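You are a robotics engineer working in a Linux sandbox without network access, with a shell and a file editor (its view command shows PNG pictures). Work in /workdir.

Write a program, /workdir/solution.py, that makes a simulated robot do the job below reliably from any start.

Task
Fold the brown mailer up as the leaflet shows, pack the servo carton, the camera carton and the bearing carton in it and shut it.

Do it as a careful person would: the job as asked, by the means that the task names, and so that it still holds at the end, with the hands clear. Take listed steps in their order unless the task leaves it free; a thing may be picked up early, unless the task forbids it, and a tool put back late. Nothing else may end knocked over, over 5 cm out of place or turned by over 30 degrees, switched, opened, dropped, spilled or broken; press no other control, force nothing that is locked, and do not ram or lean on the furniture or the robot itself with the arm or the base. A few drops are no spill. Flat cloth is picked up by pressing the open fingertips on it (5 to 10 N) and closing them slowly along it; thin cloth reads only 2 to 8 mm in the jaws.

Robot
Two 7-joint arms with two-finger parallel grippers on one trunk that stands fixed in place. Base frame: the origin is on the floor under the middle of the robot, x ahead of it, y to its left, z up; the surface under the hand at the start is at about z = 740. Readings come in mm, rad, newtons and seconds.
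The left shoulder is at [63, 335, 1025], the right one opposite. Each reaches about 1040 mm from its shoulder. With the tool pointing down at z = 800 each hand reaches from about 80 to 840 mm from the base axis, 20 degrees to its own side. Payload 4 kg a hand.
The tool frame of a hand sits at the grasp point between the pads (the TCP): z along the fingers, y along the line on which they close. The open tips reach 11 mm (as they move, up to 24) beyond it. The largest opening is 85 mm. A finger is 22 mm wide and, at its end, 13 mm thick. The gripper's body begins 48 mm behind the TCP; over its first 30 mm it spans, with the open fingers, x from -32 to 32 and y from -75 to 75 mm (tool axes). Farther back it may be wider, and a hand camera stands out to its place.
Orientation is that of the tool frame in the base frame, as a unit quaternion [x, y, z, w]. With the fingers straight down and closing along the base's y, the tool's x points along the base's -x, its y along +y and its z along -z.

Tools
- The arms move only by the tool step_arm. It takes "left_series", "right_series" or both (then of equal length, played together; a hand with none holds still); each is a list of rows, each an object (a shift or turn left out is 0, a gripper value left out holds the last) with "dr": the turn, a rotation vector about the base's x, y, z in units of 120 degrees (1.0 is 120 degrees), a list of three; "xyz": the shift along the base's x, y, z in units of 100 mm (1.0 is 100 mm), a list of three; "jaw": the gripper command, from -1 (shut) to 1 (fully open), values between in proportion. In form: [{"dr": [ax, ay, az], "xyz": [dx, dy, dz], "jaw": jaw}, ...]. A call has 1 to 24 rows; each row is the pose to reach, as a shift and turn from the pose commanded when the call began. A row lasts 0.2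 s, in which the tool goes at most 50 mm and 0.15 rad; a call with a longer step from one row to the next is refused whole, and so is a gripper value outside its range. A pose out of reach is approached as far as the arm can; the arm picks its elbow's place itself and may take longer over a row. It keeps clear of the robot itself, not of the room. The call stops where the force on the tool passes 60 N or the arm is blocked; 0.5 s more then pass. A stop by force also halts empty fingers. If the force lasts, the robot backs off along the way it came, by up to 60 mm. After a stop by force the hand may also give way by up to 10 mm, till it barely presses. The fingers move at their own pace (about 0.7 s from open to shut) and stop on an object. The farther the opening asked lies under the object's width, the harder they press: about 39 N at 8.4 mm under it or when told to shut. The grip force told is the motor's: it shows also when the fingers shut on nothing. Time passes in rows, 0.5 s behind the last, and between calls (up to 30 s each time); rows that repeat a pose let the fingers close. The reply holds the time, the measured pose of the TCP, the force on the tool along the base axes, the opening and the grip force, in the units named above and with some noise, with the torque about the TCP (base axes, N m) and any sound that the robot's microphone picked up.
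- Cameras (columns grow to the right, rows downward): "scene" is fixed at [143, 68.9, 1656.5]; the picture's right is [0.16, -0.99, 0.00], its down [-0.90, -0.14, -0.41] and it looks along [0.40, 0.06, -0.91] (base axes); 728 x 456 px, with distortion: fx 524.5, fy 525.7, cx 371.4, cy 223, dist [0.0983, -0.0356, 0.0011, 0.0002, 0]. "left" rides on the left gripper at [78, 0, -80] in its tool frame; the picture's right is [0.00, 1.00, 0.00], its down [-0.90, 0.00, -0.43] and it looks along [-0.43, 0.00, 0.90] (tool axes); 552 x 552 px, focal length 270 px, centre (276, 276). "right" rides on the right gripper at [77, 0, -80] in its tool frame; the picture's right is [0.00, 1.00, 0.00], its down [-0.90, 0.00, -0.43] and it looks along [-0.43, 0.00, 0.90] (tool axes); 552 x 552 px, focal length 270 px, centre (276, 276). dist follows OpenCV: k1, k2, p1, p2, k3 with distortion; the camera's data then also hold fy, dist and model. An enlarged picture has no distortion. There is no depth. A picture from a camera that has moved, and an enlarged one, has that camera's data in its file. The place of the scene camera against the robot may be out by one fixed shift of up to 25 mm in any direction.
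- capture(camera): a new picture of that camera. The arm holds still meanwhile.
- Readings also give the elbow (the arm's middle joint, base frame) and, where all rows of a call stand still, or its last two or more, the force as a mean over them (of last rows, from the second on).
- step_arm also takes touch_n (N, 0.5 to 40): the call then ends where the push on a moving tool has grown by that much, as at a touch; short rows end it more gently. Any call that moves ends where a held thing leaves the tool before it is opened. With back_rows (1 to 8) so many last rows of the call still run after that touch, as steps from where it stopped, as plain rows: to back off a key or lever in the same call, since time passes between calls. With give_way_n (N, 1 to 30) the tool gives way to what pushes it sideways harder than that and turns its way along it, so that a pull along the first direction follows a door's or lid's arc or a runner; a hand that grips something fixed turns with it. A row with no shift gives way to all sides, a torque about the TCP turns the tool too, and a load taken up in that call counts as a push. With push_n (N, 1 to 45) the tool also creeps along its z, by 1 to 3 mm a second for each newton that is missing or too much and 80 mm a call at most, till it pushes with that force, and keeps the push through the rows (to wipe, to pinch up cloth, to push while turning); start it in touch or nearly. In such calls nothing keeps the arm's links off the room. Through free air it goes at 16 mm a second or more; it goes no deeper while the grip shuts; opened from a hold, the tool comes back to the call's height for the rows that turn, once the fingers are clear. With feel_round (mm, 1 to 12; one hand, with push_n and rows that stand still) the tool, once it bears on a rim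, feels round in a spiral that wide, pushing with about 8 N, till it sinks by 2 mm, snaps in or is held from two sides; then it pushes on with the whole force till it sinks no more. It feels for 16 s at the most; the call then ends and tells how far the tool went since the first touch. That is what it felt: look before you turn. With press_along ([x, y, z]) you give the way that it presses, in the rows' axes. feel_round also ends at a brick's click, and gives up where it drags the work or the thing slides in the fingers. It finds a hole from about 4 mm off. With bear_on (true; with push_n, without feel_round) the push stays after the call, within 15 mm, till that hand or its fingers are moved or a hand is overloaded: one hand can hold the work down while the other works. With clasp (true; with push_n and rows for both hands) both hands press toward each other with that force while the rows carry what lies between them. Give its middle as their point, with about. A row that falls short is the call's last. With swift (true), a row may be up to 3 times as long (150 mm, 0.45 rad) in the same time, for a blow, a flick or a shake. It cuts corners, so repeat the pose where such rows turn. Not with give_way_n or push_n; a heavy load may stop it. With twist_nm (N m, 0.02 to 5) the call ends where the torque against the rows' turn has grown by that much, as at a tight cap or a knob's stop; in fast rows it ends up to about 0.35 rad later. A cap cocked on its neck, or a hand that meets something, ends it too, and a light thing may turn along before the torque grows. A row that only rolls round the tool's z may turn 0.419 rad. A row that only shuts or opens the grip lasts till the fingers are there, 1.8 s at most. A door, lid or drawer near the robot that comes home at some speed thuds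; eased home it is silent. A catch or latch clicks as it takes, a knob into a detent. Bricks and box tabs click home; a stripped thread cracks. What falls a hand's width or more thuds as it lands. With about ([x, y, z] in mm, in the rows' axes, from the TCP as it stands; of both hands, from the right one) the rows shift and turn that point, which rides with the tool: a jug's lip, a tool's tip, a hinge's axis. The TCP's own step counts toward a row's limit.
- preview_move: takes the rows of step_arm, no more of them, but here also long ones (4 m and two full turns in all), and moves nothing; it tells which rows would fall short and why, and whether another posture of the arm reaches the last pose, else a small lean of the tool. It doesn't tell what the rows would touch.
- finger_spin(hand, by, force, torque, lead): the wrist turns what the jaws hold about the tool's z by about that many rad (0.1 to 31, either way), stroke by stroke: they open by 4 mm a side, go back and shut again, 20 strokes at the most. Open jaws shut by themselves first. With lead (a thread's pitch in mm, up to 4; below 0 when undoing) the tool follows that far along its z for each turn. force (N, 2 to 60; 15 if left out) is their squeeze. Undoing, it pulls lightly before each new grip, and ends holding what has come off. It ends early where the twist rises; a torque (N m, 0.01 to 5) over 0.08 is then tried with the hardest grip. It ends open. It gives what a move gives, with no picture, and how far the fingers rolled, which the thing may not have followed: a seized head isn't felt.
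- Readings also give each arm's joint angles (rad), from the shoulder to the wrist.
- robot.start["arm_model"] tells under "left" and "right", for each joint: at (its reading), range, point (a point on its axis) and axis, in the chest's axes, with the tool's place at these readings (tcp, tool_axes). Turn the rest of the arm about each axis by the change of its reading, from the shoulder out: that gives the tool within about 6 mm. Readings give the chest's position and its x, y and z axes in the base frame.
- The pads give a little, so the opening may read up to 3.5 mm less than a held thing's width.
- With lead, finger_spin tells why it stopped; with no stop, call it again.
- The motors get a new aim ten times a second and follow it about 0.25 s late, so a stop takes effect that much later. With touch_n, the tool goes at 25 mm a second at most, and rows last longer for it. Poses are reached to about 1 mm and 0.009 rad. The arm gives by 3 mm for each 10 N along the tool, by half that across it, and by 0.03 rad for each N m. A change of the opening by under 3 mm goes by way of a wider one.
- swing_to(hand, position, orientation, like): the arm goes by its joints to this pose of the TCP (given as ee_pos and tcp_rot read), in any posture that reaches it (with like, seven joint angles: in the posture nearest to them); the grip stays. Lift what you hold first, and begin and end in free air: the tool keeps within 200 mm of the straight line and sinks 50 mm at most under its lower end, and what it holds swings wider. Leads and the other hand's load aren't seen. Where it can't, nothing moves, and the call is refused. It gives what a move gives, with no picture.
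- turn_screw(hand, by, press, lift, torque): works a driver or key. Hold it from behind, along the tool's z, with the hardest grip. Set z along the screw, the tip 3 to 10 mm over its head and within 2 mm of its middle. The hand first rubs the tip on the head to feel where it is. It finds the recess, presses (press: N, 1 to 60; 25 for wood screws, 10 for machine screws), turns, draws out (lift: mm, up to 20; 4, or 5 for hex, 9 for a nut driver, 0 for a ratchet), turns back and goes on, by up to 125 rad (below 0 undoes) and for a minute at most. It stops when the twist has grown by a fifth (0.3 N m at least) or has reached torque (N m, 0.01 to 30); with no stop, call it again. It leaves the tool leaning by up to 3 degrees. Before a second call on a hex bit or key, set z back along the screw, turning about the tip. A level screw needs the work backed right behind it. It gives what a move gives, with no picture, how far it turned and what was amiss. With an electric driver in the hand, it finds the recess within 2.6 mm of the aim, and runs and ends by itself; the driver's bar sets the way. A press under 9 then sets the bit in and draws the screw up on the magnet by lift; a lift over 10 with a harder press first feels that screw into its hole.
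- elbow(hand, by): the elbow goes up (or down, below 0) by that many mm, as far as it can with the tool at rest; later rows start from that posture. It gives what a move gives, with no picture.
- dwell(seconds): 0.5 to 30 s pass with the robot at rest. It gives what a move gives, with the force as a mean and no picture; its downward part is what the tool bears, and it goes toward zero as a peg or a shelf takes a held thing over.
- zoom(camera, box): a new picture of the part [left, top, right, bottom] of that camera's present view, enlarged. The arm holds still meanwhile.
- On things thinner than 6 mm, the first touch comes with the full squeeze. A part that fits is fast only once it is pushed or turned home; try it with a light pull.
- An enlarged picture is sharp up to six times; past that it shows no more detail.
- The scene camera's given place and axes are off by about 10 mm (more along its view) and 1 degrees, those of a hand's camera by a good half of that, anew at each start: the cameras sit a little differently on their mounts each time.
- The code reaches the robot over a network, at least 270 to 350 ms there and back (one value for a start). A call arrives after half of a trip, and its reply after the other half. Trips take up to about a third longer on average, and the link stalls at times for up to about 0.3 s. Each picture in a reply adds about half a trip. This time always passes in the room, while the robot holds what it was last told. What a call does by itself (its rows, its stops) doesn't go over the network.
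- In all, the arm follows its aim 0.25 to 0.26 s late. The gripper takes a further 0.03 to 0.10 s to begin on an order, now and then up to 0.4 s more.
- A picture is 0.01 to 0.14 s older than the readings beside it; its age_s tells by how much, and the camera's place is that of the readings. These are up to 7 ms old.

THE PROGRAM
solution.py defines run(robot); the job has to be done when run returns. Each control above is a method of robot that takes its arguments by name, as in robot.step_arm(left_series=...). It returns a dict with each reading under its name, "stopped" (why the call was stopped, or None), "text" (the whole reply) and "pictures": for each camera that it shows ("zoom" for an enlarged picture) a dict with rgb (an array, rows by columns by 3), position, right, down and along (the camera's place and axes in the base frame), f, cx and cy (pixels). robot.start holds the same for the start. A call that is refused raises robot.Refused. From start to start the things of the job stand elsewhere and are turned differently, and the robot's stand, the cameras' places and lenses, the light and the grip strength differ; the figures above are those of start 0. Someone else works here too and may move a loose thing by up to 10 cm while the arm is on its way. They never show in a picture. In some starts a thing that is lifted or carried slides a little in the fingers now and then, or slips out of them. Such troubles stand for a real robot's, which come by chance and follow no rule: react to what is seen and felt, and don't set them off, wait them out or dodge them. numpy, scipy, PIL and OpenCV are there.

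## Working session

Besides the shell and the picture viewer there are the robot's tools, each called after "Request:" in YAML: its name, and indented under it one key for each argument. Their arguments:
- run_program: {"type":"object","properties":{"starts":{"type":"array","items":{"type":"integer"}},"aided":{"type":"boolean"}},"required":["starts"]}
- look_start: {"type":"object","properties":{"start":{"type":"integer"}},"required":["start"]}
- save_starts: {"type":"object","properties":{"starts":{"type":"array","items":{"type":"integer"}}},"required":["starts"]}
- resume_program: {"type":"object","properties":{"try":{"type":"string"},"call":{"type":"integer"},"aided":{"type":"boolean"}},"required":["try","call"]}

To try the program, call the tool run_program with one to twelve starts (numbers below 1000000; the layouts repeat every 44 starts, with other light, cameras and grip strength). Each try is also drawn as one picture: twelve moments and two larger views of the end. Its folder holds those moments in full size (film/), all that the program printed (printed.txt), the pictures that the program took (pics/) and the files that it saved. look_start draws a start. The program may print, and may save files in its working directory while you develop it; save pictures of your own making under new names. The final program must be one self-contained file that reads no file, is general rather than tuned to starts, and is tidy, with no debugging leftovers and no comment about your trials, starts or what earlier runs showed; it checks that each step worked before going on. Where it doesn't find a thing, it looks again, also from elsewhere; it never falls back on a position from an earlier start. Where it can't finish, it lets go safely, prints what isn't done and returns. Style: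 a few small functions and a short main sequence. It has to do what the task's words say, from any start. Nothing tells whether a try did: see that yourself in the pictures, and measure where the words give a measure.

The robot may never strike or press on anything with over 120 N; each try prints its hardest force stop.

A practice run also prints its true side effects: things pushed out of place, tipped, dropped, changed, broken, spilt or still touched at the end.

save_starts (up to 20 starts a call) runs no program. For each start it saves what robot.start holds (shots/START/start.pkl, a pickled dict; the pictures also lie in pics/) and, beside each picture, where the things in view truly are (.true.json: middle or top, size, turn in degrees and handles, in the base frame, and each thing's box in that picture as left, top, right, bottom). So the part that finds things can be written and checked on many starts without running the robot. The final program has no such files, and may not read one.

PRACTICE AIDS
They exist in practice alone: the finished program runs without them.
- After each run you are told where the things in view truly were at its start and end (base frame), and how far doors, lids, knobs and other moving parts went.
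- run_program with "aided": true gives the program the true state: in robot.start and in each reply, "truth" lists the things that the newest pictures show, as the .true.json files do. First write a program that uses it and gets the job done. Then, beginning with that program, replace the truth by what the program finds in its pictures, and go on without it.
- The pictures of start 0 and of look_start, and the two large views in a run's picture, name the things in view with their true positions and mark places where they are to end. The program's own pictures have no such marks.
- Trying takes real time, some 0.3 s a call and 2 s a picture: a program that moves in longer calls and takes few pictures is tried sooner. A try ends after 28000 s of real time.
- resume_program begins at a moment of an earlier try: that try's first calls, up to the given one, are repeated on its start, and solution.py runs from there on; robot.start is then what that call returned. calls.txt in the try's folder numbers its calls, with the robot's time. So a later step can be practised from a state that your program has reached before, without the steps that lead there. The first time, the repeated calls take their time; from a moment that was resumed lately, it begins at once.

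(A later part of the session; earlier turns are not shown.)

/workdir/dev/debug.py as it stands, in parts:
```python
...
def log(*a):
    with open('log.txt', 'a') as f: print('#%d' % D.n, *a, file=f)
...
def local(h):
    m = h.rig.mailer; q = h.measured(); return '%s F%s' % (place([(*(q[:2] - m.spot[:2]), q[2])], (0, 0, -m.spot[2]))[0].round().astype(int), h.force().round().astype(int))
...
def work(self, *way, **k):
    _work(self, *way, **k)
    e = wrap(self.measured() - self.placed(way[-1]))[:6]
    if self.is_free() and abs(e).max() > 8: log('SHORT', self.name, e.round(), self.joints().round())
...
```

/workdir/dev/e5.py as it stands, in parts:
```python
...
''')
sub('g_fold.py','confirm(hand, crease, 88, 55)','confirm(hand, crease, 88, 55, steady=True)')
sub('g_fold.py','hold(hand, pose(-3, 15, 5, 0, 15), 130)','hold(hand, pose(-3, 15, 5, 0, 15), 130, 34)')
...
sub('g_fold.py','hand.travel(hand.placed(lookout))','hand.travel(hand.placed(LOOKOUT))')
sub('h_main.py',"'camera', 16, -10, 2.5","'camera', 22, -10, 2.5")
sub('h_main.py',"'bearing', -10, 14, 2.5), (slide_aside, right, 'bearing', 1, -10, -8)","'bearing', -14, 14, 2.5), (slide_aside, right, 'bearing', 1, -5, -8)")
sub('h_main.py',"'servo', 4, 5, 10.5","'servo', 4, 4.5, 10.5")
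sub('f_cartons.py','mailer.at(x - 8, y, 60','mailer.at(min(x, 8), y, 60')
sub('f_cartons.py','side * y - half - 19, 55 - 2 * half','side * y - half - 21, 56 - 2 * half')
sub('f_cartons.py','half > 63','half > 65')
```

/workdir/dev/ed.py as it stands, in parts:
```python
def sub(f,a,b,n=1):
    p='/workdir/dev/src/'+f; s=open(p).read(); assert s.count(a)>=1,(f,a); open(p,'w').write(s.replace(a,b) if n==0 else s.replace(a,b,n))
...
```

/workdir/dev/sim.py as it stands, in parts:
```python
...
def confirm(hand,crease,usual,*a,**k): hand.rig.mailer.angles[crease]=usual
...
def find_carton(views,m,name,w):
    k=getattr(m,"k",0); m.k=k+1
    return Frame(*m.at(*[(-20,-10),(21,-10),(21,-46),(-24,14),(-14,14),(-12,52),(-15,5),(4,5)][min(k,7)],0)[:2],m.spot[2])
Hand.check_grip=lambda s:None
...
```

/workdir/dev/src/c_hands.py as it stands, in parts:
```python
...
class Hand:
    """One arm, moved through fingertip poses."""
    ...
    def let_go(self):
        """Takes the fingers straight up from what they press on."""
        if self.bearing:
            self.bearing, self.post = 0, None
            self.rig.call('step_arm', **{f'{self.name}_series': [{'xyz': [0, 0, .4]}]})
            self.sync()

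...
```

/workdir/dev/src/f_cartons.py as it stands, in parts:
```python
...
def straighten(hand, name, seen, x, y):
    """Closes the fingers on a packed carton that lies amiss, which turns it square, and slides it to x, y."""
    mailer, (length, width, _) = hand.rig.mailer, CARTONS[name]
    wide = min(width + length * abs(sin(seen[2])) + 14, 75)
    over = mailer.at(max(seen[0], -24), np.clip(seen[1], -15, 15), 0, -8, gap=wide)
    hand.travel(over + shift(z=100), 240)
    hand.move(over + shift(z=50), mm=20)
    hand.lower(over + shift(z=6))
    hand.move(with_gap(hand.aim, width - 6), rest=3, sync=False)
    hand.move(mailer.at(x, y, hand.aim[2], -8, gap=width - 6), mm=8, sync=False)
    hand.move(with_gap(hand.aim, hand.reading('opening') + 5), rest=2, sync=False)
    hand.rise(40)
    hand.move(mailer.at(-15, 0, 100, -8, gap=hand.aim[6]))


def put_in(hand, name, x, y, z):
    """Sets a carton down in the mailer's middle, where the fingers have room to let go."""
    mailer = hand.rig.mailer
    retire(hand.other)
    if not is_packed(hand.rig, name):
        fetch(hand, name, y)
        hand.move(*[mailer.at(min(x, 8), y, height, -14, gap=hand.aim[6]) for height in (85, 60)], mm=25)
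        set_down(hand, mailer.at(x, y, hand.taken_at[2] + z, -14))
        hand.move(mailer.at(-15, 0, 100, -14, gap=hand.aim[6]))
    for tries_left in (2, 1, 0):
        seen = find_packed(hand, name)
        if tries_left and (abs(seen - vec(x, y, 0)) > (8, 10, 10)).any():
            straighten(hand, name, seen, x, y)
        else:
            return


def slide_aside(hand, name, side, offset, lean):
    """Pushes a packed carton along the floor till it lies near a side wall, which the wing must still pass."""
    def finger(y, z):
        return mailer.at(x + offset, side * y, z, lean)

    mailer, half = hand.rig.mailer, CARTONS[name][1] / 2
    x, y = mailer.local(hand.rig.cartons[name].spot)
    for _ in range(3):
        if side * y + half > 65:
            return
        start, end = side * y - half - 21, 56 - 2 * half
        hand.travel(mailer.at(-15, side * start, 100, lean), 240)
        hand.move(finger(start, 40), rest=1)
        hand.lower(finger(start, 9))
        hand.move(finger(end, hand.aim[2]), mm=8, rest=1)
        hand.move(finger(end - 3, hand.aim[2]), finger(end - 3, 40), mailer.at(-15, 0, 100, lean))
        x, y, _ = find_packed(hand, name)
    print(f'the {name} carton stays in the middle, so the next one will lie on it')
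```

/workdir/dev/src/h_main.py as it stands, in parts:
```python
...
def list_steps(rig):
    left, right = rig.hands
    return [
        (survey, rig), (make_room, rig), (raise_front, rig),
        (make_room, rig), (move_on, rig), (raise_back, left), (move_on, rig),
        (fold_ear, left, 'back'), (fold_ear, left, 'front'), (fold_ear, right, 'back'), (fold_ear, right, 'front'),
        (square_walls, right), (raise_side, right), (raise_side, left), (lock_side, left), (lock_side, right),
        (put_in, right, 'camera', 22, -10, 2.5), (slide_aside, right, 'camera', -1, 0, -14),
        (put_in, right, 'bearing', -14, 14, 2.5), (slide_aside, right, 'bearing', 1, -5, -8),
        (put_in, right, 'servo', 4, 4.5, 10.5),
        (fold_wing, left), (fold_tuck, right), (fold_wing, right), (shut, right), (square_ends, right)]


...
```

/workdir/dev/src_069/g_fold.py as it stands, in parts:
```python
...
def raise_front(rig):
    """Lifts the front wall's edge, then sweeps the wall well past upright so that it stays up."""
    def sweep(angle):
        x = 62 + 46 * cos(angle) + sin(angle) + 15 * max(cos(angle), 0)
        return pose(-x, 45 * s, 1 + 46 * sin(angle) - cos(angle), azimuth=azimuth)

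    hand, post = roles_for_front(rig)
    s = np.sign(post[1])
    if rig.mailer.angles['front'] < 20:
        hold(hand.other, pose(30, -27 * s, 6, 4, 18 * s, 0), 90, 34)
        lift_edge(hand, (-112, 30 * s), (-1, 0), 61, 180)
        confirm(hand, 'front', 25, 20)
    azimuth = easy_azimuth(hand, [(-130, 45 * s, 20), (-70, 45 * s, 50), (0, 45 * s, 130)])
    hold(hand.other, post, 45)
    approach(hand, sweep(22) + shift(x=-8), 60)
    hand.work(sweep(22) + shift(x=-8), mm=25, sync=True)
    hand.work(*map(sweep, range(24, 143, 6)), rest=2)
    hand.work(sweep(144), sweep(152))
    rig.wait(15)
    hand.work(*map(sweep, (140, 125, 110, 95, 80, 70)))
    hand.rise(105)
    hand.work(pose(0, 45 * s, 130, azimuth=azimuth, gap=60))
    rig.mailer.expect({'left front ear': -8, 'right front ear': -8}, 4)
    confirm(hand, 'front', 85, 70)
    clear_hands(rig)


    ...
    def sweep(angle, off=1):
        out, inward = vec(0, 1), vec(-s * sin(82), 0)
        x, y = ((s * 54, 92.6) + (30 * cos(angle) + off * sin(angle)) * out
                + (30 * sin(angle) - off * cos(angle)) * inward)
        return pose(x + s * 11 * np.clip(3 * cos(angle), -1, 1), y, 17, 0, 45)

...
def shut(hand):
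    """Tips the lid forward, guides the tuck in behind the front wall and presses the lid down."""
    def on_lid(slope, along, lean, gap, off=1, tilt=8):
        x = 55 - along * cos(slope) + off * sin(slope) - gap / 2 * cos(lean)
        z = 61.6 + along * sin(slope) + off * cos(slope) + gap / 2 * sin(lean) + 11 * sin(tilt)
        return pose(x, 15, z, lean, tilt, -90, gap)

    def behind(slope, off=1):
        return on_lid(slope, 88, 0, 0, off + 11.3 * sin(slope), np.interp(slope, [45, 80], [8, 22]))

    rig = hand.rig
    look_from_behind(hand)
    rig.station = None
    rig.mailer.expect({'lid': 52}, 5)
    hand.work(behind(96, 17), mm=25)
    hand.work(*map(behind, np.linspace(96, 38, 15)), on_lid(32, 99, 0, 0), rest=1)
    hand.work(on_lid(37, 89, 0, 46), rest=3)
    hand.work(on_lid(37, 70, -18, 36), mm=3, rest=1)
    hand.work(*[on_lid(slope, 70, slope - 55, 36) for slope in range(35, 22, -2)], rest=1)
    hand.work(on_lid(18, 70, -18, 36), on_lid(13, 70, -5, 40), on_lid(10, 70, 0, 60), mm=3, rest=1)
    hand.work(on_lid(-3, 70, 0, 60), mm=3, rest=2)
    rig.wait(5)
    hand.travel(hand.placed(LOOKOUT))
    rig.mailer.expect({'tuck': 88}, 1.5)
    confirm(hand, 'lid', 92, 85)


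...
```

```bash
cd /workdir/dev && python3 - <<'E'
from ed import *
sub('g_fold.py',"hand.work(sweep(144), sweep(152))","hand.work(sweep(143), sweep(148))")
sub('g_fold.py',"confirm(hand, 'front', 85, 70)","confirm(hand, 'front', 85, 68)")
sub('g_fold.py',"""    hand.work(on_lid(18, 70, -18, 36), on_lid(13, 70, -5, 40), on_lid(10, 70, 0, 60), mm=3, rest=1)
    hand.work(on_lid(-3, 70, 0, 60), mm=3, rest=2)
""","""    hand.work(on_lid(18, 70, -18, 36), on_lid(14, 70, -5, 40), mm=3, rest=1)
    hand.other.let_go()
    hand.work(on_lid(11, 68, 0, 60), on_lid(7, 66, 0, 60), on_lid(-3, 66, 0, 60), mm=3, rest=2)
""")
sub('h_main.py',"(put_in, right, 'bearing', -14, 14, 2.5), (slide_aside, right, 'bearing', 1, -5, -8),","(put_in, right, 'bearing', -9, 23, 2.5), (slide_aside, right, 'bearing', 1, -7, -8),")
sub('h_main.py',"'servo', 4, 4.5, 10.5","'servo', 4, 4, 10.5")
sub('f_cartons.py',"side * y - half - 21, 56 - 2 * half","side * y - half - 19, 55 - 2 * half")
sub('f_cartons.py',"if side * y + half > 65:","if side * y + half > 64:")
sub('f_cartons.py',"> (8, 10, 10)).any()","> (6, 8, 10)).any()")
sub('f_cartons.py',"np.clip(seen[1], -15, 15)","np.clip(seen[1], -23, 23)")
E
cd /workdir; sed -i 's/(-24,14),(-14,14),(-12,52)/(-24,23),(-9,23),(-9,50)/' dev/sim.py; python3 dev/sim.py 16:99 5 11 14 25 29 37; cat > dev/x_peek.py <<'E'

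_shut = shut
def shut(hand):
    w = Hand.work; n = [0]
    def peek(self, *way, **k):
        w(self, *way, **k)
        if self is hand and hand.rig.station is None:
            n[0] += 1
            if n[0] in (6, 7): log('PEEK', local(self))
    Hand.work = peek
    try: _shut(hand)
    finally: Hand.work = w
E
dev/mk 0: fail=12 extra=dev/x_peek.py
```

```text
16 put_in | 
17 slide_aside | 
18 put_in | 
19 slide_aside | 
20 put_in | 
21 fold_wing | Rj7(3) 13@5 13@14 13@37
22 fold_tuck | Lj7(3) 9@11 9@25 9@29 | Relbow(6) 149@11 149@25 149@29
23 fold_wing | 
24 shut | 
25 square_ends | Lj7(3) 9@11 9@25 9@29
time 663.0
1654 lines 22:09
```

Request:
run_program:
  starts: [19,21,30,31,32,33,34,35,39,40,41,42]
  aided: true

```text
start 19: the program ran to its end; ended at 1307 s after 613 calls; force stops 0; side effects: none; picture: runs/071_start19/film.png
truly, at the start (base frame, mm): brown mailer middle [354.0, 90.0, 741.0], turned -100.0 degrees; servo carton middle [397.0, -186.0, 750.0], turned -77.0 degrees; brown mailer inside top [358.0, 89.0, 742.0], turned -100.0 degrees; camera carton middle [445.0, -92.0, 748.0], turned -118.0 degrees; bearing carton middle [601.0, -111.0, 748.0], turned -147.0 degrees; brown mailer back wall middle [435.0, 75.0, 741.0], turned to -0.0 degrees (shut 90.0, open 0.0); brown mailer left back ear middle [452.0, 181.0, 741.0], turned to 0.0 degrees (shut 90.0, open 0.0); brown mailer lid middle [513.0, 61.0, 741.0], turned to -0.0 degrees (shut 90.0, open 0.0); brown mailer left lid wing middle [532.0, 159.0, 741.0], turned to 0.0 degrees (shut 90.0, open 0.0); brown mailer left outer wall middle [376.0, 206.0, 741.0], turned to -0.0 degrees (shut 90.0, open 0.0); brown mailer left wall top middle [382.0, 238.0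, 741.0], turned to -0.0 degrees (shut 90.0, open 0.0); brown mailer right back ear middle [414.0, -29.0, 741.0], turned to 0.0 degrees (shut 90.0, open 0.0); brown mailer left inner wall middle [387.0, 270.0, 741.0], turned to -0.0 degrees (shut 90.0, open 0.0); brown mailer right inner wall middle [321.0, -90.0, 741.0], turned to -0.0 degrees (shut 90.0, open 0.0); brown mailer tuck flap middle [589.0, 47.0, 741.0], turned to -0.0 degrees (shut 90.0, open 0.0); brown mailer right lid wing middle [496.0, -37.0, 741.0], turned to 0.0 degrees (shut 90.0, open 0.0)
truly, at the end (base frame, mm): brown mailer middle [472.0, 150.0, 741.0], turned -79.0 degrees; gear arm middle [360.0, 495.0, 757.0], turned -90.0 degrees; pin cap middle [360.0, 418.0, 752.0], turned 90.0 degrees; claw link middle [295.0, 495.0, 757.0], turned -90.0 degrees; parts board middle [410.0, 470.0, 747.0], turned -90.0 degrees; pin cap middle [295.0, 418.0, 752.0], turned 90.0 degrees; right claw finger middle [482.0, 512.0, 764.0], turned -90.0 degrees; gear cover middle [488.0, 428.0, 756.0], turned -90.0 degrees; brown mailer right wall top middle [488.0, 68.0, 802.0], turned to 88.6 degrees (shut 90.0, open 0.0); brown mailer right front ear middle [460.0, 62.0, 770.0], turned to 89.4 degrees (shut 90.0, open 0.0); brown mailer right outer wall middle [489.0, 65.0, 772.0], turned to 89.5 degrees (shut 90.0, open 0.0); brown mailer right lid wing middle [488.0, 75.0, 778.0], turned to 89.4 degrees (shut 90.0, open 0.0); brown mailer right inner wall middle [487.0, 71.0, 772.0], turned to 90.7 degrees (shut 90.0, open 0.0); brown mailer left wall top middle [455.0, 233.0, 802.0], turned to 83.5 degrees (shut 90.0, open 0.0); thumb nut middle [530.0, 610.0, 748.0], turned 90.0 degrees; brown mailer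 lid middle [473.0, 151.0, 800.0], turned to 91.9 degrees (shut 90.0, open 0.0)
truly, parts that move: brown mailer back wall turns from 90 (shut) to 0 (open) degrees: -0 at the start, -0.1 to 92.4 on the way, 90 at the end; brown mailer left back ear turns from 90 (shut) to 0 (open) degrees: 0 at the start, -1.2 to 149.5 on the way, 91.1 at the end; brown mailer lid turns from 90 (shut) to 0 (open) degrees: -0 at the start, -0.8 to 92 on the way, 91.9 at the end; brown mailer left lid wing turns from 90 (shut) to 0 (open) degrees: 0 at the start, 0 to 162.8 on the way, 89.7 at the end; brown mailer left outer wall turns from 90 (shut) to 0 (open) degrees: -0 at the start, -0 to 90.5 on the way, 89.6 at the end; brown mailer left wall top turns from 90 (shut) to 0 (open) degrees: -0 at the start, -3 to 88 on the way, 83.5 at the end; brown mailer right back ear turns from 90 (shut) to 0 (open) degrees: 0 at the start, -7.9 to 147.1 on the way, 89.5 at the end; brown mailer left inner wall turns from 90 (shut) to 0 (open) degrees: -0 at the start, -0 to 129.2 on the way, 95.7 at the end
The mailer is folded, packed and shut.

start 21: the program ran to its end; ended at 1382 s after 636 calls; force stops 1, the hardest at 60 N; side effects: none; picture: runs/071_start21/film.png
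truly, at the start (base frame, mm): brown mailer middle [456.0, 126.0, 741.0], turned -92.0 degrees; servo carton middle [515.0, -161.0, 750.0], turned 57.0 degrees; brown mailer inside top [460.0, 126.0, 742.0], turned -92.0 degrees; camera carton middle [593.0, -195.0, 748.0], turned -164.0 degrees; bearing carton middle [414.0, -190.0, 748.0], turned 55.0 degrees; brown mailer left back ear middle [539.0, 230.0, 741.0], turned to 0.0 degrees (shut 90.0, open 0.0); brown mailer back wall middle [538.0, 124.0, 741.0], turned to -0.0 degrees (shut 90.0, open 0.0); brown mailer left outer wall middle [459.0, 244.0, 741.0], turned to -0.0 degrees (shut 90.0, open 0.0); brown mailer left wall top middle [460.0, 277.0, 741.0], turned to -0.0 degrees (shut 90.0, open 0.0); brown mailer left lid wing middle [621.0, 221.0, 741.0], turned to 0.0 degrees (shut 90.0, open 0.0); brown mailer lid middle [618.0, 122.0, 741.0], turned to -0.0 degrees (shut 90.0, open 0.0); blue plug middle [578.0, -385.0, 745.0], turned -90.0 degrees; brown mailer left inner wall middle [461.0, 309.0, 741.0], turned to -0.0 degrees (shut 90.0, open 0.0); brown mailer left front ear middle [379.0, 235.0, 741.0], turned to -0.0 degrees (shut 90.0, open 0.0); blue lead middle [471.0, -415.0, 742.0]; brown mailer front wall middle [375.0, 128.0, 741.0], turned to 0.0 degrees (shut 90.0, open 0.0)
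truly, at the end (base frame, mm): claw link middle [395.0, 495.0, 757.0], turned -90.0 degrees; pin cap middle [395.0, 418.0, 752.0], turned 90.0 degrees; gear arm middle [460.0, 495.0, 757.0], turned -90.0 degrees; pin cap middle [460.0, 418.0, 752.0], turned 90.0 degrees; brown mailer right wall top middle [486.0, 63.0, 802.0], turned to 88.8 degrees (shut 90.0, open 0.0); brown mailer right front ear middle [458.0, 58.0, 770.0], turned to 89.5 degrees (shut 90.0, open 0.0); parts board middle [510.0, 470.0, 747.0], turned -90.0 degrees; brown mailer right outer wall middle [486.0, 60.0, 772.0], turned to 89.5 degrees (shut 90.0, open 0.0); brown mailer right lid wing middle [487.0, 71.0, 778.0], turned to 89.9 degrees (shut 90.0, open 0.0); brown mailer right inner wall middle [485.0, 66.0, 772.0], turned to 90.5 degrees (shut 90.0, open 0.0); brown mailer left wall top middle [456.0, 229.0, 802.0], turned to 84.6 degrees (shut 90.0, open 0.0); right claw finger middle [582.0, 512.0, 764.0], turned -90.0 degrees; brown mailer lid middle [473.0, 147.0, 800.0], turned to 92.5 degrees (shut 90.0, open 0.0); gear cover middle [588.0, 428.0, 756.0], turned -90.0 degrees; brown mailer front wall middle [421.0, 137.0, 771.0], turned to 91.1 degrees (shut 90.0, open 0.0); brown mailer tuck flap middle [424.0, 138.0, 771.0], turned to 87.0 degrees (shut 90.0, open 0.0)
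truly, parts that move: brown mailer left back ear turns from 90 (shut) to 0 (open) degrees: 0 at the start, -1 to 148.8 on the way, 91.1 at the end; brown mailer back wall turns from 90 (shut) to 0 (open) degrees: -0 at the start, -0 to 92.6 on the way, 89.4 at the end; brown mailer left outer wall turns from 90 (shut) to 0 (open) degrees: -0 at the start, -0 to 90.6 on the way, 89.6 at the end; brown mailer left wall top turns from 90 (shut) to 0 (open) degrees: -0 at the start, -2.6 to 88 on the way, 84.6 at the end; brown mailer left lid wing turns from 90 (shut) to 0 (open) degrees: 0 at the start, 0 to 165.4 on the way, 92.8 at the end; brown mailer lid turns from 90 (shut) to 0 (open) degrees: -0 at the start, -0 to 92.7 on the way, 92.5 at the end; brown mailer left inner wall turns from 90 (shut) to 0 (open) degrees: -0 at the start, -0 to 125.3 on the way, 94.7 at the end; brown mailer left front ear turns from 90 (shut) to 0 (open) degrees: -0 at the start, -10.8 to 151.8 on the way, 89.5 at the end
fold_ear: the mailer has slid away
put_in: the camera carton is not in the fingers
The mailer is folded, packed and shut.

start 30: the program ran to its end; ended at 1328 s after 613 calls; force stops 0; side effects: none; picture: runs/071_start30/film.png
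truly, at the start (base frame, mm): brown mailer middle [389.0, 200.0, 741.0], turned -102.0 degrees; servo carton middle [575.0, 24.0, 750.0], turned 80.0 degrees; brown mailer inside top [393.0, 199.0, 742.0], turned -102.0 degrees; camera carton middle [517.0, -84.0, 748.0], turned -168.0 degrees; bearing carton middle [394.0, -68.0, 748.0], turned 114.0 degrees; brown mailer left lid wing middle [569.0, 264.0, 741.0], turned to 0.0 degrees (shut 90.0, open 0.0); brown mailer left back ear middle [490.0, 288.0, 741.0], turned to 0.0 degrees (shut 90.0, open 0.0); brown mailer left wall top middle [420.0, 348.0, 741.0], turned to -0.0 degrees (shut 90.0, open 0.0); brown mailer left outer wall middle [414.0, 315.0, 741.0], turned to -0.0 degrees (shut 90.0, open 0.0); brown mailer left inner wall middle [427.0, 379.0, 741.0], turned to -0.0 degrees (shut 90.0, open 0.0); brown mailer lid middle [548.0, 167.0, 741.0], turned to -0.0 degrees (shut 90.0, open 0.0); brown mailer back wall middle [469.0, 183.0, 741.0], turned to -0.0 degrees (shut 90.0, open 0.0); brown mailer tuck flap middle [623.0, 151.0, 741.0], turned to -0.0 degrees (shut 90.0, open 0.0); leaflet middle [791.0, 182.0, 873.0], turned -91.0 degrees; gear cover middle [538.0, 528.0, 756.0], turned -90.0 degrees; brown mailer left front ear middle [333.0, 321.0, 741.0], turned to -0.0 degrees (shut 90.0, open 0.0)
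truly, at the end (base frame, mm): pin cap middle [345.0, 518.0, 752.0], turned 90.0 degrees; pin cap middle [410.0, 518.0, 752.0], turned 90.0 degrees; claw link middle [345.0, 595.0, 757.0], turned -90.0 degrees; gear arm middle [410.0, 595.0, 757.0], turned -90.0 degrees; brown mailer left wall top middle [484.0, 282.0, 802.0], turned to 82.4 degrees (shut 90.0, open 0.0); parts board middle [460.0, 570.0, 747.0], turned -90.0 degrees; gear cover middle [538.0, 528.0, 756.0], turned -90.0 degrees; brown mailer left front ear middle [455.0, 278.0, 770.0], turned to 89.4 degrees (shut 90.0, open 0.0); brown mailer left outer wall middle [484.0, 285.0, 772.0], turned to 89.6 degrees (shut 90.0, open 0.0); brown mailer right wall top middle [505.0, 115.0, 802.0], turned to 86.6 degrees (shut 90.0, open 0.0); brown mailer left lid wing middle [486.0, 275.0, 778.0], turned to 91.2 degrees (shut 90.0, open 0.0); brown mailer left inner wall middle [484.0, 279.0, 773.0], turned to 96.8 degrees (shut 90.0, open 0.0); right claw finger middle [532.0, 612.0, 764.0], turned -90.0 degrees; brown mailer right front ear middle [476.0, 111.0, 770.0], turned to 89.4 degrees (shut 90.0, open 0.0); brown mailer right outer wall middle [505.0, 112.0, 772.0], turned to 89.6 degrees (shut 90.0, open 0.0); brown mailer right lid wing middle [505.0, 122.0, 778.0], turned to 90.5 degrees (shut 90.0, open 0.0)
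truly, parts that move: brown mailer left lid wing turns from 90 (shut) to 0 (open) degrees: 0 at the start, 0 to 164.2 on the way, 91.2 at the end; brown mailer left back ear turns from 90 (shut) to 0 (open) degrees: 0 at the start, -0.9 to 151 on the way, 91.1 at the end; brown mailer left wall top turns from 90 (shut) to 0 (open) degrees: -0 at the start, -3.5 to 87 on the way, 82.4 at the end; brown mailer left outer wall turns from 90 (shut) to 0 (open) degrees: -0 at the start, -0.1 to 90.5 on the way, 89.6 at the end; brown mailer left inner wall turns from 90 (shut) to 0 (open) degrees: -0 at the start, -0 to 125.4 on the way, 96.8 at the end; brown mailer lid turns from 90 (shut) to 0 (open) degrees: -0 at the start, -0 to 91.3 on the way, 91 at the end; brown mailer back wall turns from 90 (shut) to 0 (open) degrees: -0 at the start, -0.1 to 92.4 on the way, 91.1 at the end; brown mailer tuck flap turns from 90 (shut) to 0 (open) degrees: -0 at the start, -35.9 to 115.7 on the way, 88.5 at the end
The mailer is folded, packed and shut.

start 31: the program ran to its end; ended at 1310 s after 593 calls; force stops 0; side effects: none; picture: runs/071_start31/film.png
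truly, at the start (base frame, mm): brown mailer middle [417.0, 10.0, 741.0], turned -106.0 degrees; servo carton middle [465.0, -177.0, 750.0], turned -66.0 degrees; brown mailer inside top [421.0, 9.0, 742.0], turned -106.0 degrees; camera carton middle [726.0, -155.0, 748.0], turned -38.0 degrees; bearing carton middle [595.0, -205.0, 748.0], turned -157.0 degrees; blue lead middle [471.0, -415.0, 742.0]; blue plug middle [579.0, -385.0, 745.0], turned -90.0 degrees; blue plug middle [579.0, -445.0, 745.0], turned -90.0 degrees; brown mailer left inner wall middle [468.0, 186.0, 741.0], turned to -0.0 degrees (shut 90.0, open 0.0); brown mailer left wall top middle [459.0, 155.0, 741.0], turned to -0.0 degrees (shut 90.0, open 0.0); brown mailer left back ear middle [523.0, 90.0, 741.0], turned to 0.0 degrees (shut 90.0, open 0.0); brown mailer left outer wall middle [450.0, 123.0, 741.0], turned to -0.0 degrees (shut 90.0, open 0.0); brown mailer left lid wing middle [600.0, 61.0, 741.0], turned to 0.0 degrees (shut 90.0, open 0.0); red plug middle [579.0, -524.0, 746.0], turned -90.0 degrees; brown mailer left front ear middle [370.0, 134.0, 741.0], turned to -0.0 degrees (shut 90.0, open 0.0); brown mailer back wall middle [496.0, -13.0, 741.0], turned to -0.0 degrees (shut 90.0, open 0.0)
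truly, at the end (base frame, mm): brown mailer middle [473.0, 146.0, 741.0], turned -78.0 degrees; claw link middle [395.0, 495.0, 757.0], turned -90.0 degrees; pin cap middle [395.0, 418.0, 752.0], turned 90.0 degrees; gear arm middle [460.0, 495.0, 757.0], turned -90.0 degrees; pin cap middle [460.0, 418.0, 752.0], turned 90.0 degrees; brown mailer right wall top middle [491.0, 63.0, 802.0], turned to 86.4 degrees (shut 90.0, open 0.0); parts board middle [510.0, 470.0, 747.0], turned -90.0 degrees; brown mailer right lid wing middle [491.0, 71.0, 778.0], turned to 90.4 degrees (shut 90.0, open 0.0); brown mailer right outer wall middle [491.0, 61.0, 772.0], turned to 89.6 degrees (shut 90.0, open 0.0); brown mailer right inner wall middle [490.0, 67.0, 773.0], turned to 92.9 degrees (shut 90.0, open 0.0); brown mailer left wall top middle [455.0, 228.0, 802.0], turned to 85.8 degrees (shut 90.0, open 0.0); right claw finger middle [582.0, 512.0, 764.0], turned -90.0 degrees; gear cover middle [588.0, 428.0, 756.0], turned -90.0 degrees; brown mailer lid middle [474.0, 146.0, 800.0], turned to 91.7 degrees (shut 90.0, open 0.0); brown mailer tuck flap middle [426.0, 136.0, 772.0], turned to 87.9 degrees (shut 90.0, open 0.0); brown mailer front wall middle [423.0, 135.0, 771.0], turned to 90.7 degrees (shut 90.0, open 0.0)
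truly, parts that move: brown mailer left inner wall turns from 90 (shut) to 0 (open) degrees: -0 at the start, -0 to 127.8 on the way, 93.4 at the end; brown mailer left wall top turns from 90 (shut) to 0 (open) degrees: -0 at the start, -3.1 to 89.6 on the way, 85.8 at the end; brown mailer left back ear turns from 90 (shut) to 0 (open) degrees: 0 at the start, -1 to 146.8 on the way, 90.1 at the end; brown mailer left outer wall turns from 90 (shut) to 0 (open) degrees: -0 at the start, -0.1 to 90.5 on the way, 89.6 at the end; brown mailer left lid wing turns from 90 (shut) to 0 (open) degrees: 0 at the start, 0 to 164.4 on the way, 90.6 at the end; brown mailer left front ear turns from 90 (shut) to 0 (open) degrees: -0 at the start, -14.8 to 153.7 on the way, 90.3 at the end; brown mailer back wall turns from 90 (shut) to 0 (open) degrees: -0 at the start, -0.1 to 92.4 on the way, 89.8 at the end; brown mailer right outer wall turns from 90 (shut) to 0 (open) degrees: -0 at the start, -6.1 to 90.5 on the way, 89.6 at the end
The mailer is folded, packed and shut.

start 32: the program ran to its end; ended at 1318 s after 597 calls; force stops 0; side effects: none; picture: runs/071_start32/film.png
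truly, at the start (base frame, mm): brown mailer middle [447.0, 180.0, 741.0], turned -90.0 degrees; servo carton middle [475.0, -77.0, 750.0], turned -174.0 degrees; brown mailer inside top [451.0, 180.0, 742.0], turned -90.0 degrees; camera carton middle [509.0, -145.0, 748.0], turned -85.0 degrees; bearing carton middle [554.0, -27.0, 748.0], turned 16.0 degrees; brown mailer left back ear middle [526.0, 287.0, 741.0], turned to 0.0 degrees (shut 90.0, open 0.0); brown mailer left lid wing middle [608.0, 281.0, 741.0], turned to 0.0 degrees (shut 90.0, open 0.0); brown mailer left inner wall middle [446.0, 363.0, 741.0], turned to -0.0 degrees (shut 90.0, open 0.0); brown mailer left wall top middle [446.0, 330.0, 741.0], turned to -0.0 degrees (shut 90.0, open 0.0); brown mailer left outer wall middle [446.0, 297.0, 741.0], turned to -0.0 degrees (shut 90.0, open 0.0); blue plug middle [529.0, -285.0, 745.0], turned -90.0 degrees; gear cover middle [538.0, 528.0, 756.0], turned -90.0 degrees; brown mailer back wall middle [529.0, 181.0, 741.0], turned to -0.0 degrees (shut 90.0, open 0.0); brown mailer right inner wall middle [449.0, -3.0, 741.0], turned to -0.0 degrees (shut 90.0, open 0.0); brown mailer lid middle [609.0, 181.0, 741.0], turned to -0.0 degrees (shut 90.0, open 0.0); blue plug middle [529.0, -345.0, 745.0], turned -90.0 degrees
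truly, at the end (base frame, mm): brown mailer middle [494.0, 197.0, 741.0], turned -84.0 degrees; pin cap middle [345.0, 518.0, 752.0], turned 90.0 degrees; pin cap middle [410.0, 518.0, 752.0], turned 90.0 degrees; claw link middle [345.0, 595.0, 757.0], turned -90.0 degrees; gear arm middle [410.0, 595.0, 757.0], turned -90.0 degrees; parts board middle [460.0, 570.0, 747.0], turned -90.0 degrees; brown mailer left wall top middle [484.0, 281.0, 802.0], turned to 87.9 degrees (shut 90.0, open 0.0); gear cover middle [538.0, 528.0, 756.0], turned -90.0 degrees; brown mailer left front ear middle [456.0, 278.0, 769.0], turned to 89.5 degrees (shut 90.0, open 0.0); brown mailer right wall top middle [503.0, 113.0, 802.0], turned to 84.8 degrees (shut 90.0, open 0.0); brown mailer left outer wall middle [484.0, 284.0, 772.0], turned to 89.5 degrees (shut 90.0, open 0.0); brown mailer left lid wing middle [488.0, 275.0, 778.0], turned to 89.0 degrees (shut 90.0, open 0.0); brown mailer left inner wall middle [485.0, 278.0, 773.0], turned to 91.4 degrees (shut 90.0, open 0.0); right claw finger middle [532.0, 612.0, 764.0], turned -90.0 degrees; brown mailer right front ear middle [475.0, 110.0, 769.0], turned to 89.5 degrees (shut 90.0, open 0.0); brown mailer left back ear middle [513.0, 285.0, 770.0], turned to 89.4 degrees (shut 90.0, open 0.0)
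truly, parts that move: brown mailer left back ear turns from 90 (shut) to 0 (open) degrees: 0 at the start, -1 to 145.6 on the way, 89.4 at the end; brown mailer left lid wing turns from 90 (shut) to 0 (open) degrees: 0 at the start, 0 to 160.8 on the way, 89 at the end; brown mailer left inner wall turns from 90 (shut) to 0 (open) degrees: -0 at the start, -0 to 127.5 on the way, 91.4 at the end; brown mailer left wall top turns from 90 (shut) to 0 (open) degrees: -0 at the start, -3.6 to 89.6 on the way, 87.9 at the end; brown mailer left outer wall turns from 90 (shut) to 0 (open) degrees: -0 at the start, -0 to 90.6 on the way, 89.5 at the end; brown mailer back wall turns from 90 (shut) to 0 (open) degrees: -0 at the start, -0.1 to 92.4 on the way, 88.8 at the end; brown mailer right inner wall turns from 90 (shut) to 0 (open) degrees: -0 at the start, -0 to 126.2 on the way, 94.5 at the end; brown mailer lid turns from 90 (shut) to 0 (open) degrees: -0 at the start, -1 to 98.6 on the way, 93 at the end
The mailer is folded, packed and shut.

start 33: the program ran to its end; ended at 1515 s after 675 calls; force stops 0; side effects: none; picture: runs/071_start33/film.png
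truly, at the start (base frame, mm): brown mailer middle [380.0, 164.0, 741.0], turned -53.0 degrees; servo carton middle [588.0, 31.0, 750.0], turned 139.0 degrees; brown mailer inside top [383.0, 167.0, 742.0], turned -53.0 degrees; camera carton middle [274.0, -95.0, 748.0], turned -125.0 degrees; bearing carton middle [418.0, -82.0, 748.0], turned -117.0 degrees; brown mailer lid middle [508.0, 262.0, 741.0], turned to -0.0 degrees (shut 90.0, open 0.0); blue plug middle [478.0, -285.0, 745.0], turned -90.0 degrees; brown mailer tuck flap middle [570.0, 308.0, 741.0], turned to -0.0 degrees (shut 90.0, open 0.0); brown mailer left lid wing middle [449.0, 341.0, 741.0], turned to 0.0 degrees (shut 90.0, open 0.0); brown mailer back wall middle [445.0, 214.0, 741.0], turned to -0.0 degrees (shut 90.0, open 0.0); brown mailer right lid wing middle [569.0, 183.0, 741.0], turned to 0.0 degrees (shut 90.0, open 0.0); brown mailer left back ear middle [379.0, 297.0, 741.0], turned to 0.0 degrees (shut 90.0, open 0.0); blue plug middle [478.0, -345.0, 745.0], turned -90.0 degrees; brown mailer right back ear middle [508.0, 128.0, 741.0], turned to 0.0 degrees (shut 90.0, open 0.0); leaflet middle [762.0, 244.0, 873.0], turned -93.0 degrees; brown mailer right inner wall middle [490.0, 19.0, 741.0], turned to -0.0 degrees (shut 90.0, open 0.0)
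truly, at the end (base frame, mm): brown mailer middle [498.0, 193.0, 741.0], turned -82.0 degrees; pin cap middle [360.0, 518.0, 752.0], turned 90.0 degrees; pin cap middle [295.0, 518.0, 752.0], turned 90.0 degrees; gear arm middle [360.0, 595.0, 757.0], turned -90.0 degrees; gear cover middle [488.0, 528.0, 756.0], turned -90.0 degrees; parts board middle [410.0, 570.0, 747.0], turned -90.0 degrees; claw link middle [295.0, 595.0, 757.0], turned -90.0 degrees; brown mailer left wall top middle [486.0, 277.0, 802.0], turned to 87.2 degrees (shut 90.0, open 0.0); right claw finger middle [482.0, 612.0, 764.0], turned -90.0 degrees; brown mailer left front ear middle [457.0, 273.0, 770.0], turned to 89.4 degrees (shut 90.0, open 0.0); brown mailer right wall top middle [510.0, 110.0, 802.0], turned to 86.3 degrees (shut 90.0, open 0.0); brown mailer left outer wall middle [486.0, 280.0, 772.0], turned to 89.5 degrees (shut 90.0, open 0.0); brown mailer left lid wing middle [488.0, 270.0, 778.0], turned to 90.7 degrees (shut 90.0, open 0.0); brown mailer left inner wall middle [487.0, 274.0, 773.0], turned to 92.1 degrees (shut 90.0, open 0.0); brown mailer right front ear middle [481.0, 106.0, 770.0], turned to 89.4 degrees (shut 90.0, open 0.0); blue plug middle [478.0, -285.0, 745.0], turned -90.0 degrees
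truly, parts that move: brown mailer lid turns from 90 (shut) to 0 (open) degrees: -0 at the start, -2.8 to 90.4 on the way, 90.1 at the end; brown mailer tuck flap turns from 90 (shut) to 0 (open) degrees: -0 at the start, -35.8 to 114.3 on the way, 89.5 at the end; brown mailer left lid wing turns from 90 (shut) to 0 (open) degrees: 0 at the start, 0 to 163.5 on the way, 90.7 at the end; brown mailer back wall turns from 90 (shut) to 0 (open) degrees: -0 at the start, -0.1 to 142.1 on the way, 91.3 at the end; brown mailer right lid wing turns from 90 (shut) to 0 (open) degrees: 0 at the start, 0 to 162.6 on the way, 89.3 at the end; brown mailer left back ear turns from 90 (shut) to 0 (open) degrees: 0 at the start, -1.2 to 146.8 on the way, 90 at the end; brown mailer right back ear turns from 90 (shut) to 0 (open) degrees: 0 at the start, -8.5 to 145.6 on the way, 89.4 at the end; brown mailer right inner wall turns from 90 (shut) to 0 (open) degrees: -0 at the start, -0 to 126.6 on the way, 93 at the end
raise_front: the front crease stands at 27 degrees
raise_front: the front crease stands at 27 degrees
The mailer is folded, packed and shut.

start 34: the program ran to its end; ended at 1315 s after 598 calls; force stops 0; side effects: none; picture: runs/071_start34/film.png
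truly, at the start (base frame, mm): brown mailer middle [436.0, 99.0, 741.0], turned -116.0 degrees; servo carton middle [475.0, -104.0, 750.0], turned -82.0 degrees; brown mailer inside top [440.0, 97.0, 742.0], turned -116.0 degrees; camera carton middle [385.0, -193.0, 748.0], turned 73.0 degrees; bearing carton middle [516.0, -205.0, 748.0], turned -120.0 degrees; brown mailer left wall top middle [503.0, 233.0, 741.0], turned to -0.0 degrees (shut 90.0, open 0.0); brown mailer left outer wall middle [488.0, 204.0, 741.0], turned to -0.0 degrees (shut 90.0, open 0.0); brown mailer left inner wall middle [517.0, 262.0, 741.0], turned to -0.0 degrees (shut 90.0, open 0.0); brown mailer left front ear middle [412.0, 230.0, 741.0], turned to -0.0 degrees (shut 90.0, open 0.0); brown mailer left back ear middle [555.0, 159.0, 741.0], turned to 0.0 degrees (shut 90.0, open 0.0); brown mailer front wall middle [364.0, 135.0, 741.0], turned to 0.0 degrees (shut 90.0, open 0.0); brown mailer back wall middle [509.0, 62.0, 741.0], turned to -0.0 degrees (shut 90.0, open 0.0); brown mailer left lid wing middle [626.0, 116.0, 741.0], turned to 0.0 degrees (shut 90.0, open 0.0); gear cover middle [538.0, 428.0, 756.0], turned -90.0 degrees; pin cap middle [410.0, 418.0, 752.0], turned 90.0 degrees; blue plug middle [529.0, -385.0, 745.0], turned -90.0 degrees
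truly, at the end (base frame, mm): brown mailer middle [472.0, 145.0, 741.0], turned -80.0 degrees; parts board middle [460.0, 470.0, 747.0], turned -90.0 degrees; brown mailer right wall top middle [487.0, 62.0, 802.0], turned to 88.1 degrees (shut 90.0, open 0.0); gear cover middle [538.0, 428.0, 756.0], turned -90.0 degrees; brown mailer right lid wing middle [486.0, 69.0, 780.0], turned to 90.3 degrees (shut 90.0, open 0.0); brown mailer right outer wall middle [487.0, 59.0, 772.0], turned to 89.5 degrees (shut 90.0, open 0.0); brown mailer right inner wall middle [486.0, 65.0, 772.0], turned to 91.2 degrees (shut 90.0, open 0.0); brown mailer left wall top middle [457.0, 228.0, 802.0], turned to 84.4 degrees (shut 90.0, open 0.0); brown mailer lid middle [473.0, 145.0, 802.0], turned to 88.7 degrees (shut 90.0, open 0.0); brown mailer tuck flap middle [424.0, 136.0, 776.0], turned to 90.9 degrees (shut 90.0, open 0.0); brown mailer front wall middle [422.0, 136.0, 771.0], turned to 89.8 degrees (shut 90.0, open 0.0); brown mailer left outer wall middle [457.0, 231.0, 772.0], turned to 89.6 degrees (shut 90.0, open 0.0); brown mailer left front ear middle [429.0, 223.0, 770.0], turned to 89.4 degrees (shut 90.0, open 0.0); brown mailer left lid wing middle [459.0, 220.0, 780.0], turned to 91.6 degrees (shut 90.0, open 0.0); brown mailer left inner wall middle [458.0, 225.0, 773.0], turned to 94.9 degrees (shut 90.0, open 0.0); brown mailer back wall middle [522.0, 154.0, 772.0], turned to 90.6 degrees (shut 90.0, open 0.0)
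truly, parts that move: brown mailer left wall top turns from 90 (shut) to 0 (open) degrees: -0 at the start, -3 to 88.5 on the way, 84.4 at the end; brown mailer left outer wall turns from 90 (shut) to 0 (open) degrees: -0 at the start, -0 to 90.5 on the way, 89.6 at the end; brown mailer left inner wall turns from 90 (shut) to 0 (open) degrees: -0 at the start, -0 to 127.4 on the way, 94.9 at the end; brown mailer left front ear turns from 90 (shut) to 0 (open) degrees: -0 at the start, -13.1 to 154.5 on the way, 89.4 at the end; brown mailer left back ear turns from 90 (shut) to 0 (open) degrees: 0 at the start, -1 to 149.4 on the way, 90.5 at the end; brown mailer front wall turns from 90 (shut) to 0 (open) degrees: 0 at the start, 0 to 144.7 on the way, 89.8 at the end; brown mailer back wall turns from 90 (shut) to 0 (open) degrees: -0 at the start, -0.1 to 92.4 on the way, 90.6 at the end; brown mailer left lid wing turns from 90 (shut) to 0 (open) degrees: 0 at the start, 0 to 163.8 on the way, 91.6 at the end
The mailer is folded, packed and shut.

start 35: the program ran to its end; ended at 1276 s after 605 calls; force stops 0; side effects: none; picture: runs/071_start35/film.png
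truly, at the start (base frame, mm): brown mailer middle [512.0, 99.0, 741.0], turned -45.0 degrees; servo carton middle [505.0, -205.0, 750.0], turned -123.0 degrees; brown mailer inside top [515.0, 102.0, 742.0], turned -45.0 degrees; camera carton middle [615.0, -122.0, 748.0], turned -143.0 degrees; bearing carton middle [510.0, -118.0, 748.0], turned -81.0 degrees; brown mailer left back ear middle [493.0, 231.0, 741.0], turned to 0.0 degrees (shut 90.0, open 0.0); blue lead middle [471.0, -465.0, 742.0]; brown mailer left outer wall middle [429.0, 182.0, 741.0], turned to -0.0 degrees (shut 90.0, open 0.0); blue plug middle [579.0, -435.0, 745.0], turned -90.0 degrees; brown mailer left lid wing middle [556.0, 284.0, 741.0], turned to 0.0 degrees (shut 90.0, open 0.0); brown mailer back wall middle [570.0, 157.0, 741.0], turned to -0.0 degrees (shut 90.0, open 0.0); brown mailer left wall top middle [405.0, 205.0, 741.0], turned to -0.0 degrees (shut 90.0, open 0.0); brown mailer left inner wall middle [382.0, 228.0, 741.0], turned to -0.0 degrees (shut 90.0, open 0.0); brown mailer lid middle [626.0, 214.0, 741.0], turned to -0.0 degrees (shut 90.0, open 0.0); pin cap middle [460.0, 368.0, 752.0], turned 90.0 degrees; brown mailer left front ear middle [380.0, 118.0, 741.0], turned to -0.0 degrees (shut 90.0, open 0.0)
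truly, at the end (base frame, mm): brown mailer middle [473.0, 101.0, 741.0], turned -79.0 degrees; claw link middle [395.0, 445.0, 757.0], turned -90.0 degrees; brown mailer right wall top middle [489.0, 18.0, 802.0], turned to 84.6 degrees (shut 90.0, open 0.0); gear arm middle [460.0, 445.0, 757.0], turned -90.0 degrees; pin cap middle [395.0, 368.0, 752.0], turned 90.0 degrees; brown mailer right front ear middle [461.0, 12.0, 769.0], turned to 89.5 degrees (shut 90.0, open 0.0); brown mailer right lid wing middle [490.0, 25.0, 778.0], turned to 89.7 degrees (shut 90.0, open 0.0); brown mailer right outer wall middle [490.0, 15.0, 772.0], turned to 89.6 degrees (shut 90.0, open 0.0); brown mailer right inner wall middle [488.0, 21.0, 773.0], turned to 94.7 degrees (shut 90.0, open 0.0); pin cap middle [460.0, 368.0, 752.0], turned 90.0 degrees; brown mailer lid middle [475.0, 101.0, 800.0], turned to 92.3 degrees (shut 90.0, open 0.0); parts board middle [510.0, 420.0, 747.0], turned -90.0 degrees; brown mailer tuck flap middle [426.0, 92.0, 772.0], turned to 87.2 degrees (shut 90.0, open 0.0); brown mailer front wall middle [423.0, 91.0, 771.0], turned to 91.2 degrees (shut 90.0, open 0.0); right claw finger middle [582.0, 462.0, 764.0], turned -90.0 degrees; gear cover middle [588.0, 378.0, 756.0], turned -90.0 degrees
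truly, parts that move: brown mailer left back ear turns from 90 (shut) to 0 (open) degrees: 0 at the start, -0.9 to 147.3 on the way, 89.5 at the end; brown mailer left outer wall turns from 90 (shut) to 0 (open) degrees: -0 at the start, -0 to 91.1 on the way, 89.6 at the end; brown mailer left lid wing turns from 90 (shut) to 0 (open) degrees: 0 at the start, 0 to 165.8 on the way, 91.7 at the end; brown mailer back wall turns from 90 (shut) to 0 (open) degrees: -0 at the start, -0.1 to 92.2 on the way, 89.2 at the end; brown mailer left wall top turns from 90 (shut) to 0 (open) degrees: -0 at the start, -2.8 to 85.1 on the way, 81.9 at the end; brown mailer left inner wall turns from 90 (shut) to 0 (open) degrees: -0 at the start, -0 to 123.5 on the way, 97.4 at the end; brown mailer lid turns from 90 (shut) to 0 (open) degrees: -0 at the start, -0 to 92.4 on the way, 92.3 at the end; brown mailer left front ear turns from 90 (shut) to 0 (open) degrees: -0 at the start, -3.5 to 151.7 on the way, 89.5 at the end
The mailer is folded, packed and shut.

start 39: the program ran to its end; ended at 1316 s after 591 calls; force stops 0; side effects: none; picture: runs/071_start39/film.png
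truly, at the start (base frame, mm): brown mailer middle [408.0, 141.0, 741.0], turned -153.0 degrees; servo carton middle [351.0, -115.0, 750.0], turned 115.0 degrees; brown mailer inside top [409.0, 137.0, 742.0], turned -153.0 degrees; camera carton middle [620.0, -114.0, 748.0], turned 79.0 degrees; bearing carton middle [502.0, -204.0, 748.0], turned 131.0 degrees; blue plug middle [529.0, -335.0, 745.0], turned -90.0 degrees; brown mailer tuck flap middle [516.0, -71.0, 741.0], turned to -0.0 degrees (shut 90.0, open 0.0); brown mailer left outer wall middle [512.0, 194.0, 741.0], turned to -0.0 degrees (shut 90.0, open 0.0); brown mailer left wall top middle [542.0, 209.0, 741.0], turned to -0.0 degrees (shut 90.0, open 0.0); brown mailer left front ear middle [466.0, 260.0, 741.0], turned to -0.0 degrees (shut 90.0, open 0.0); brown mailer left inner wall middle [570.0, 224.0, 741.0], turned to -0.0 degrees (shut 90.0, open 0.0); brown mailer left back ear middle [539.0, 118.0, 741.0], turned to 0.0 degrees (shut 90.0, open 0.0); blue lead middle [421.0, -365.0, 742.0]; brown mailer front wall middle [371.0, 213.0, 741.0], turned to 0.0 degrees (shut 90.0, open 0.0); blue plug middle [529.0, -395.0, 745.0], turned -90.0 degrees; brown mailer right lid wing middle [393.0, -49.0, 741.0], turned to 0.0 degrees (shut 90.0, open 0.0)
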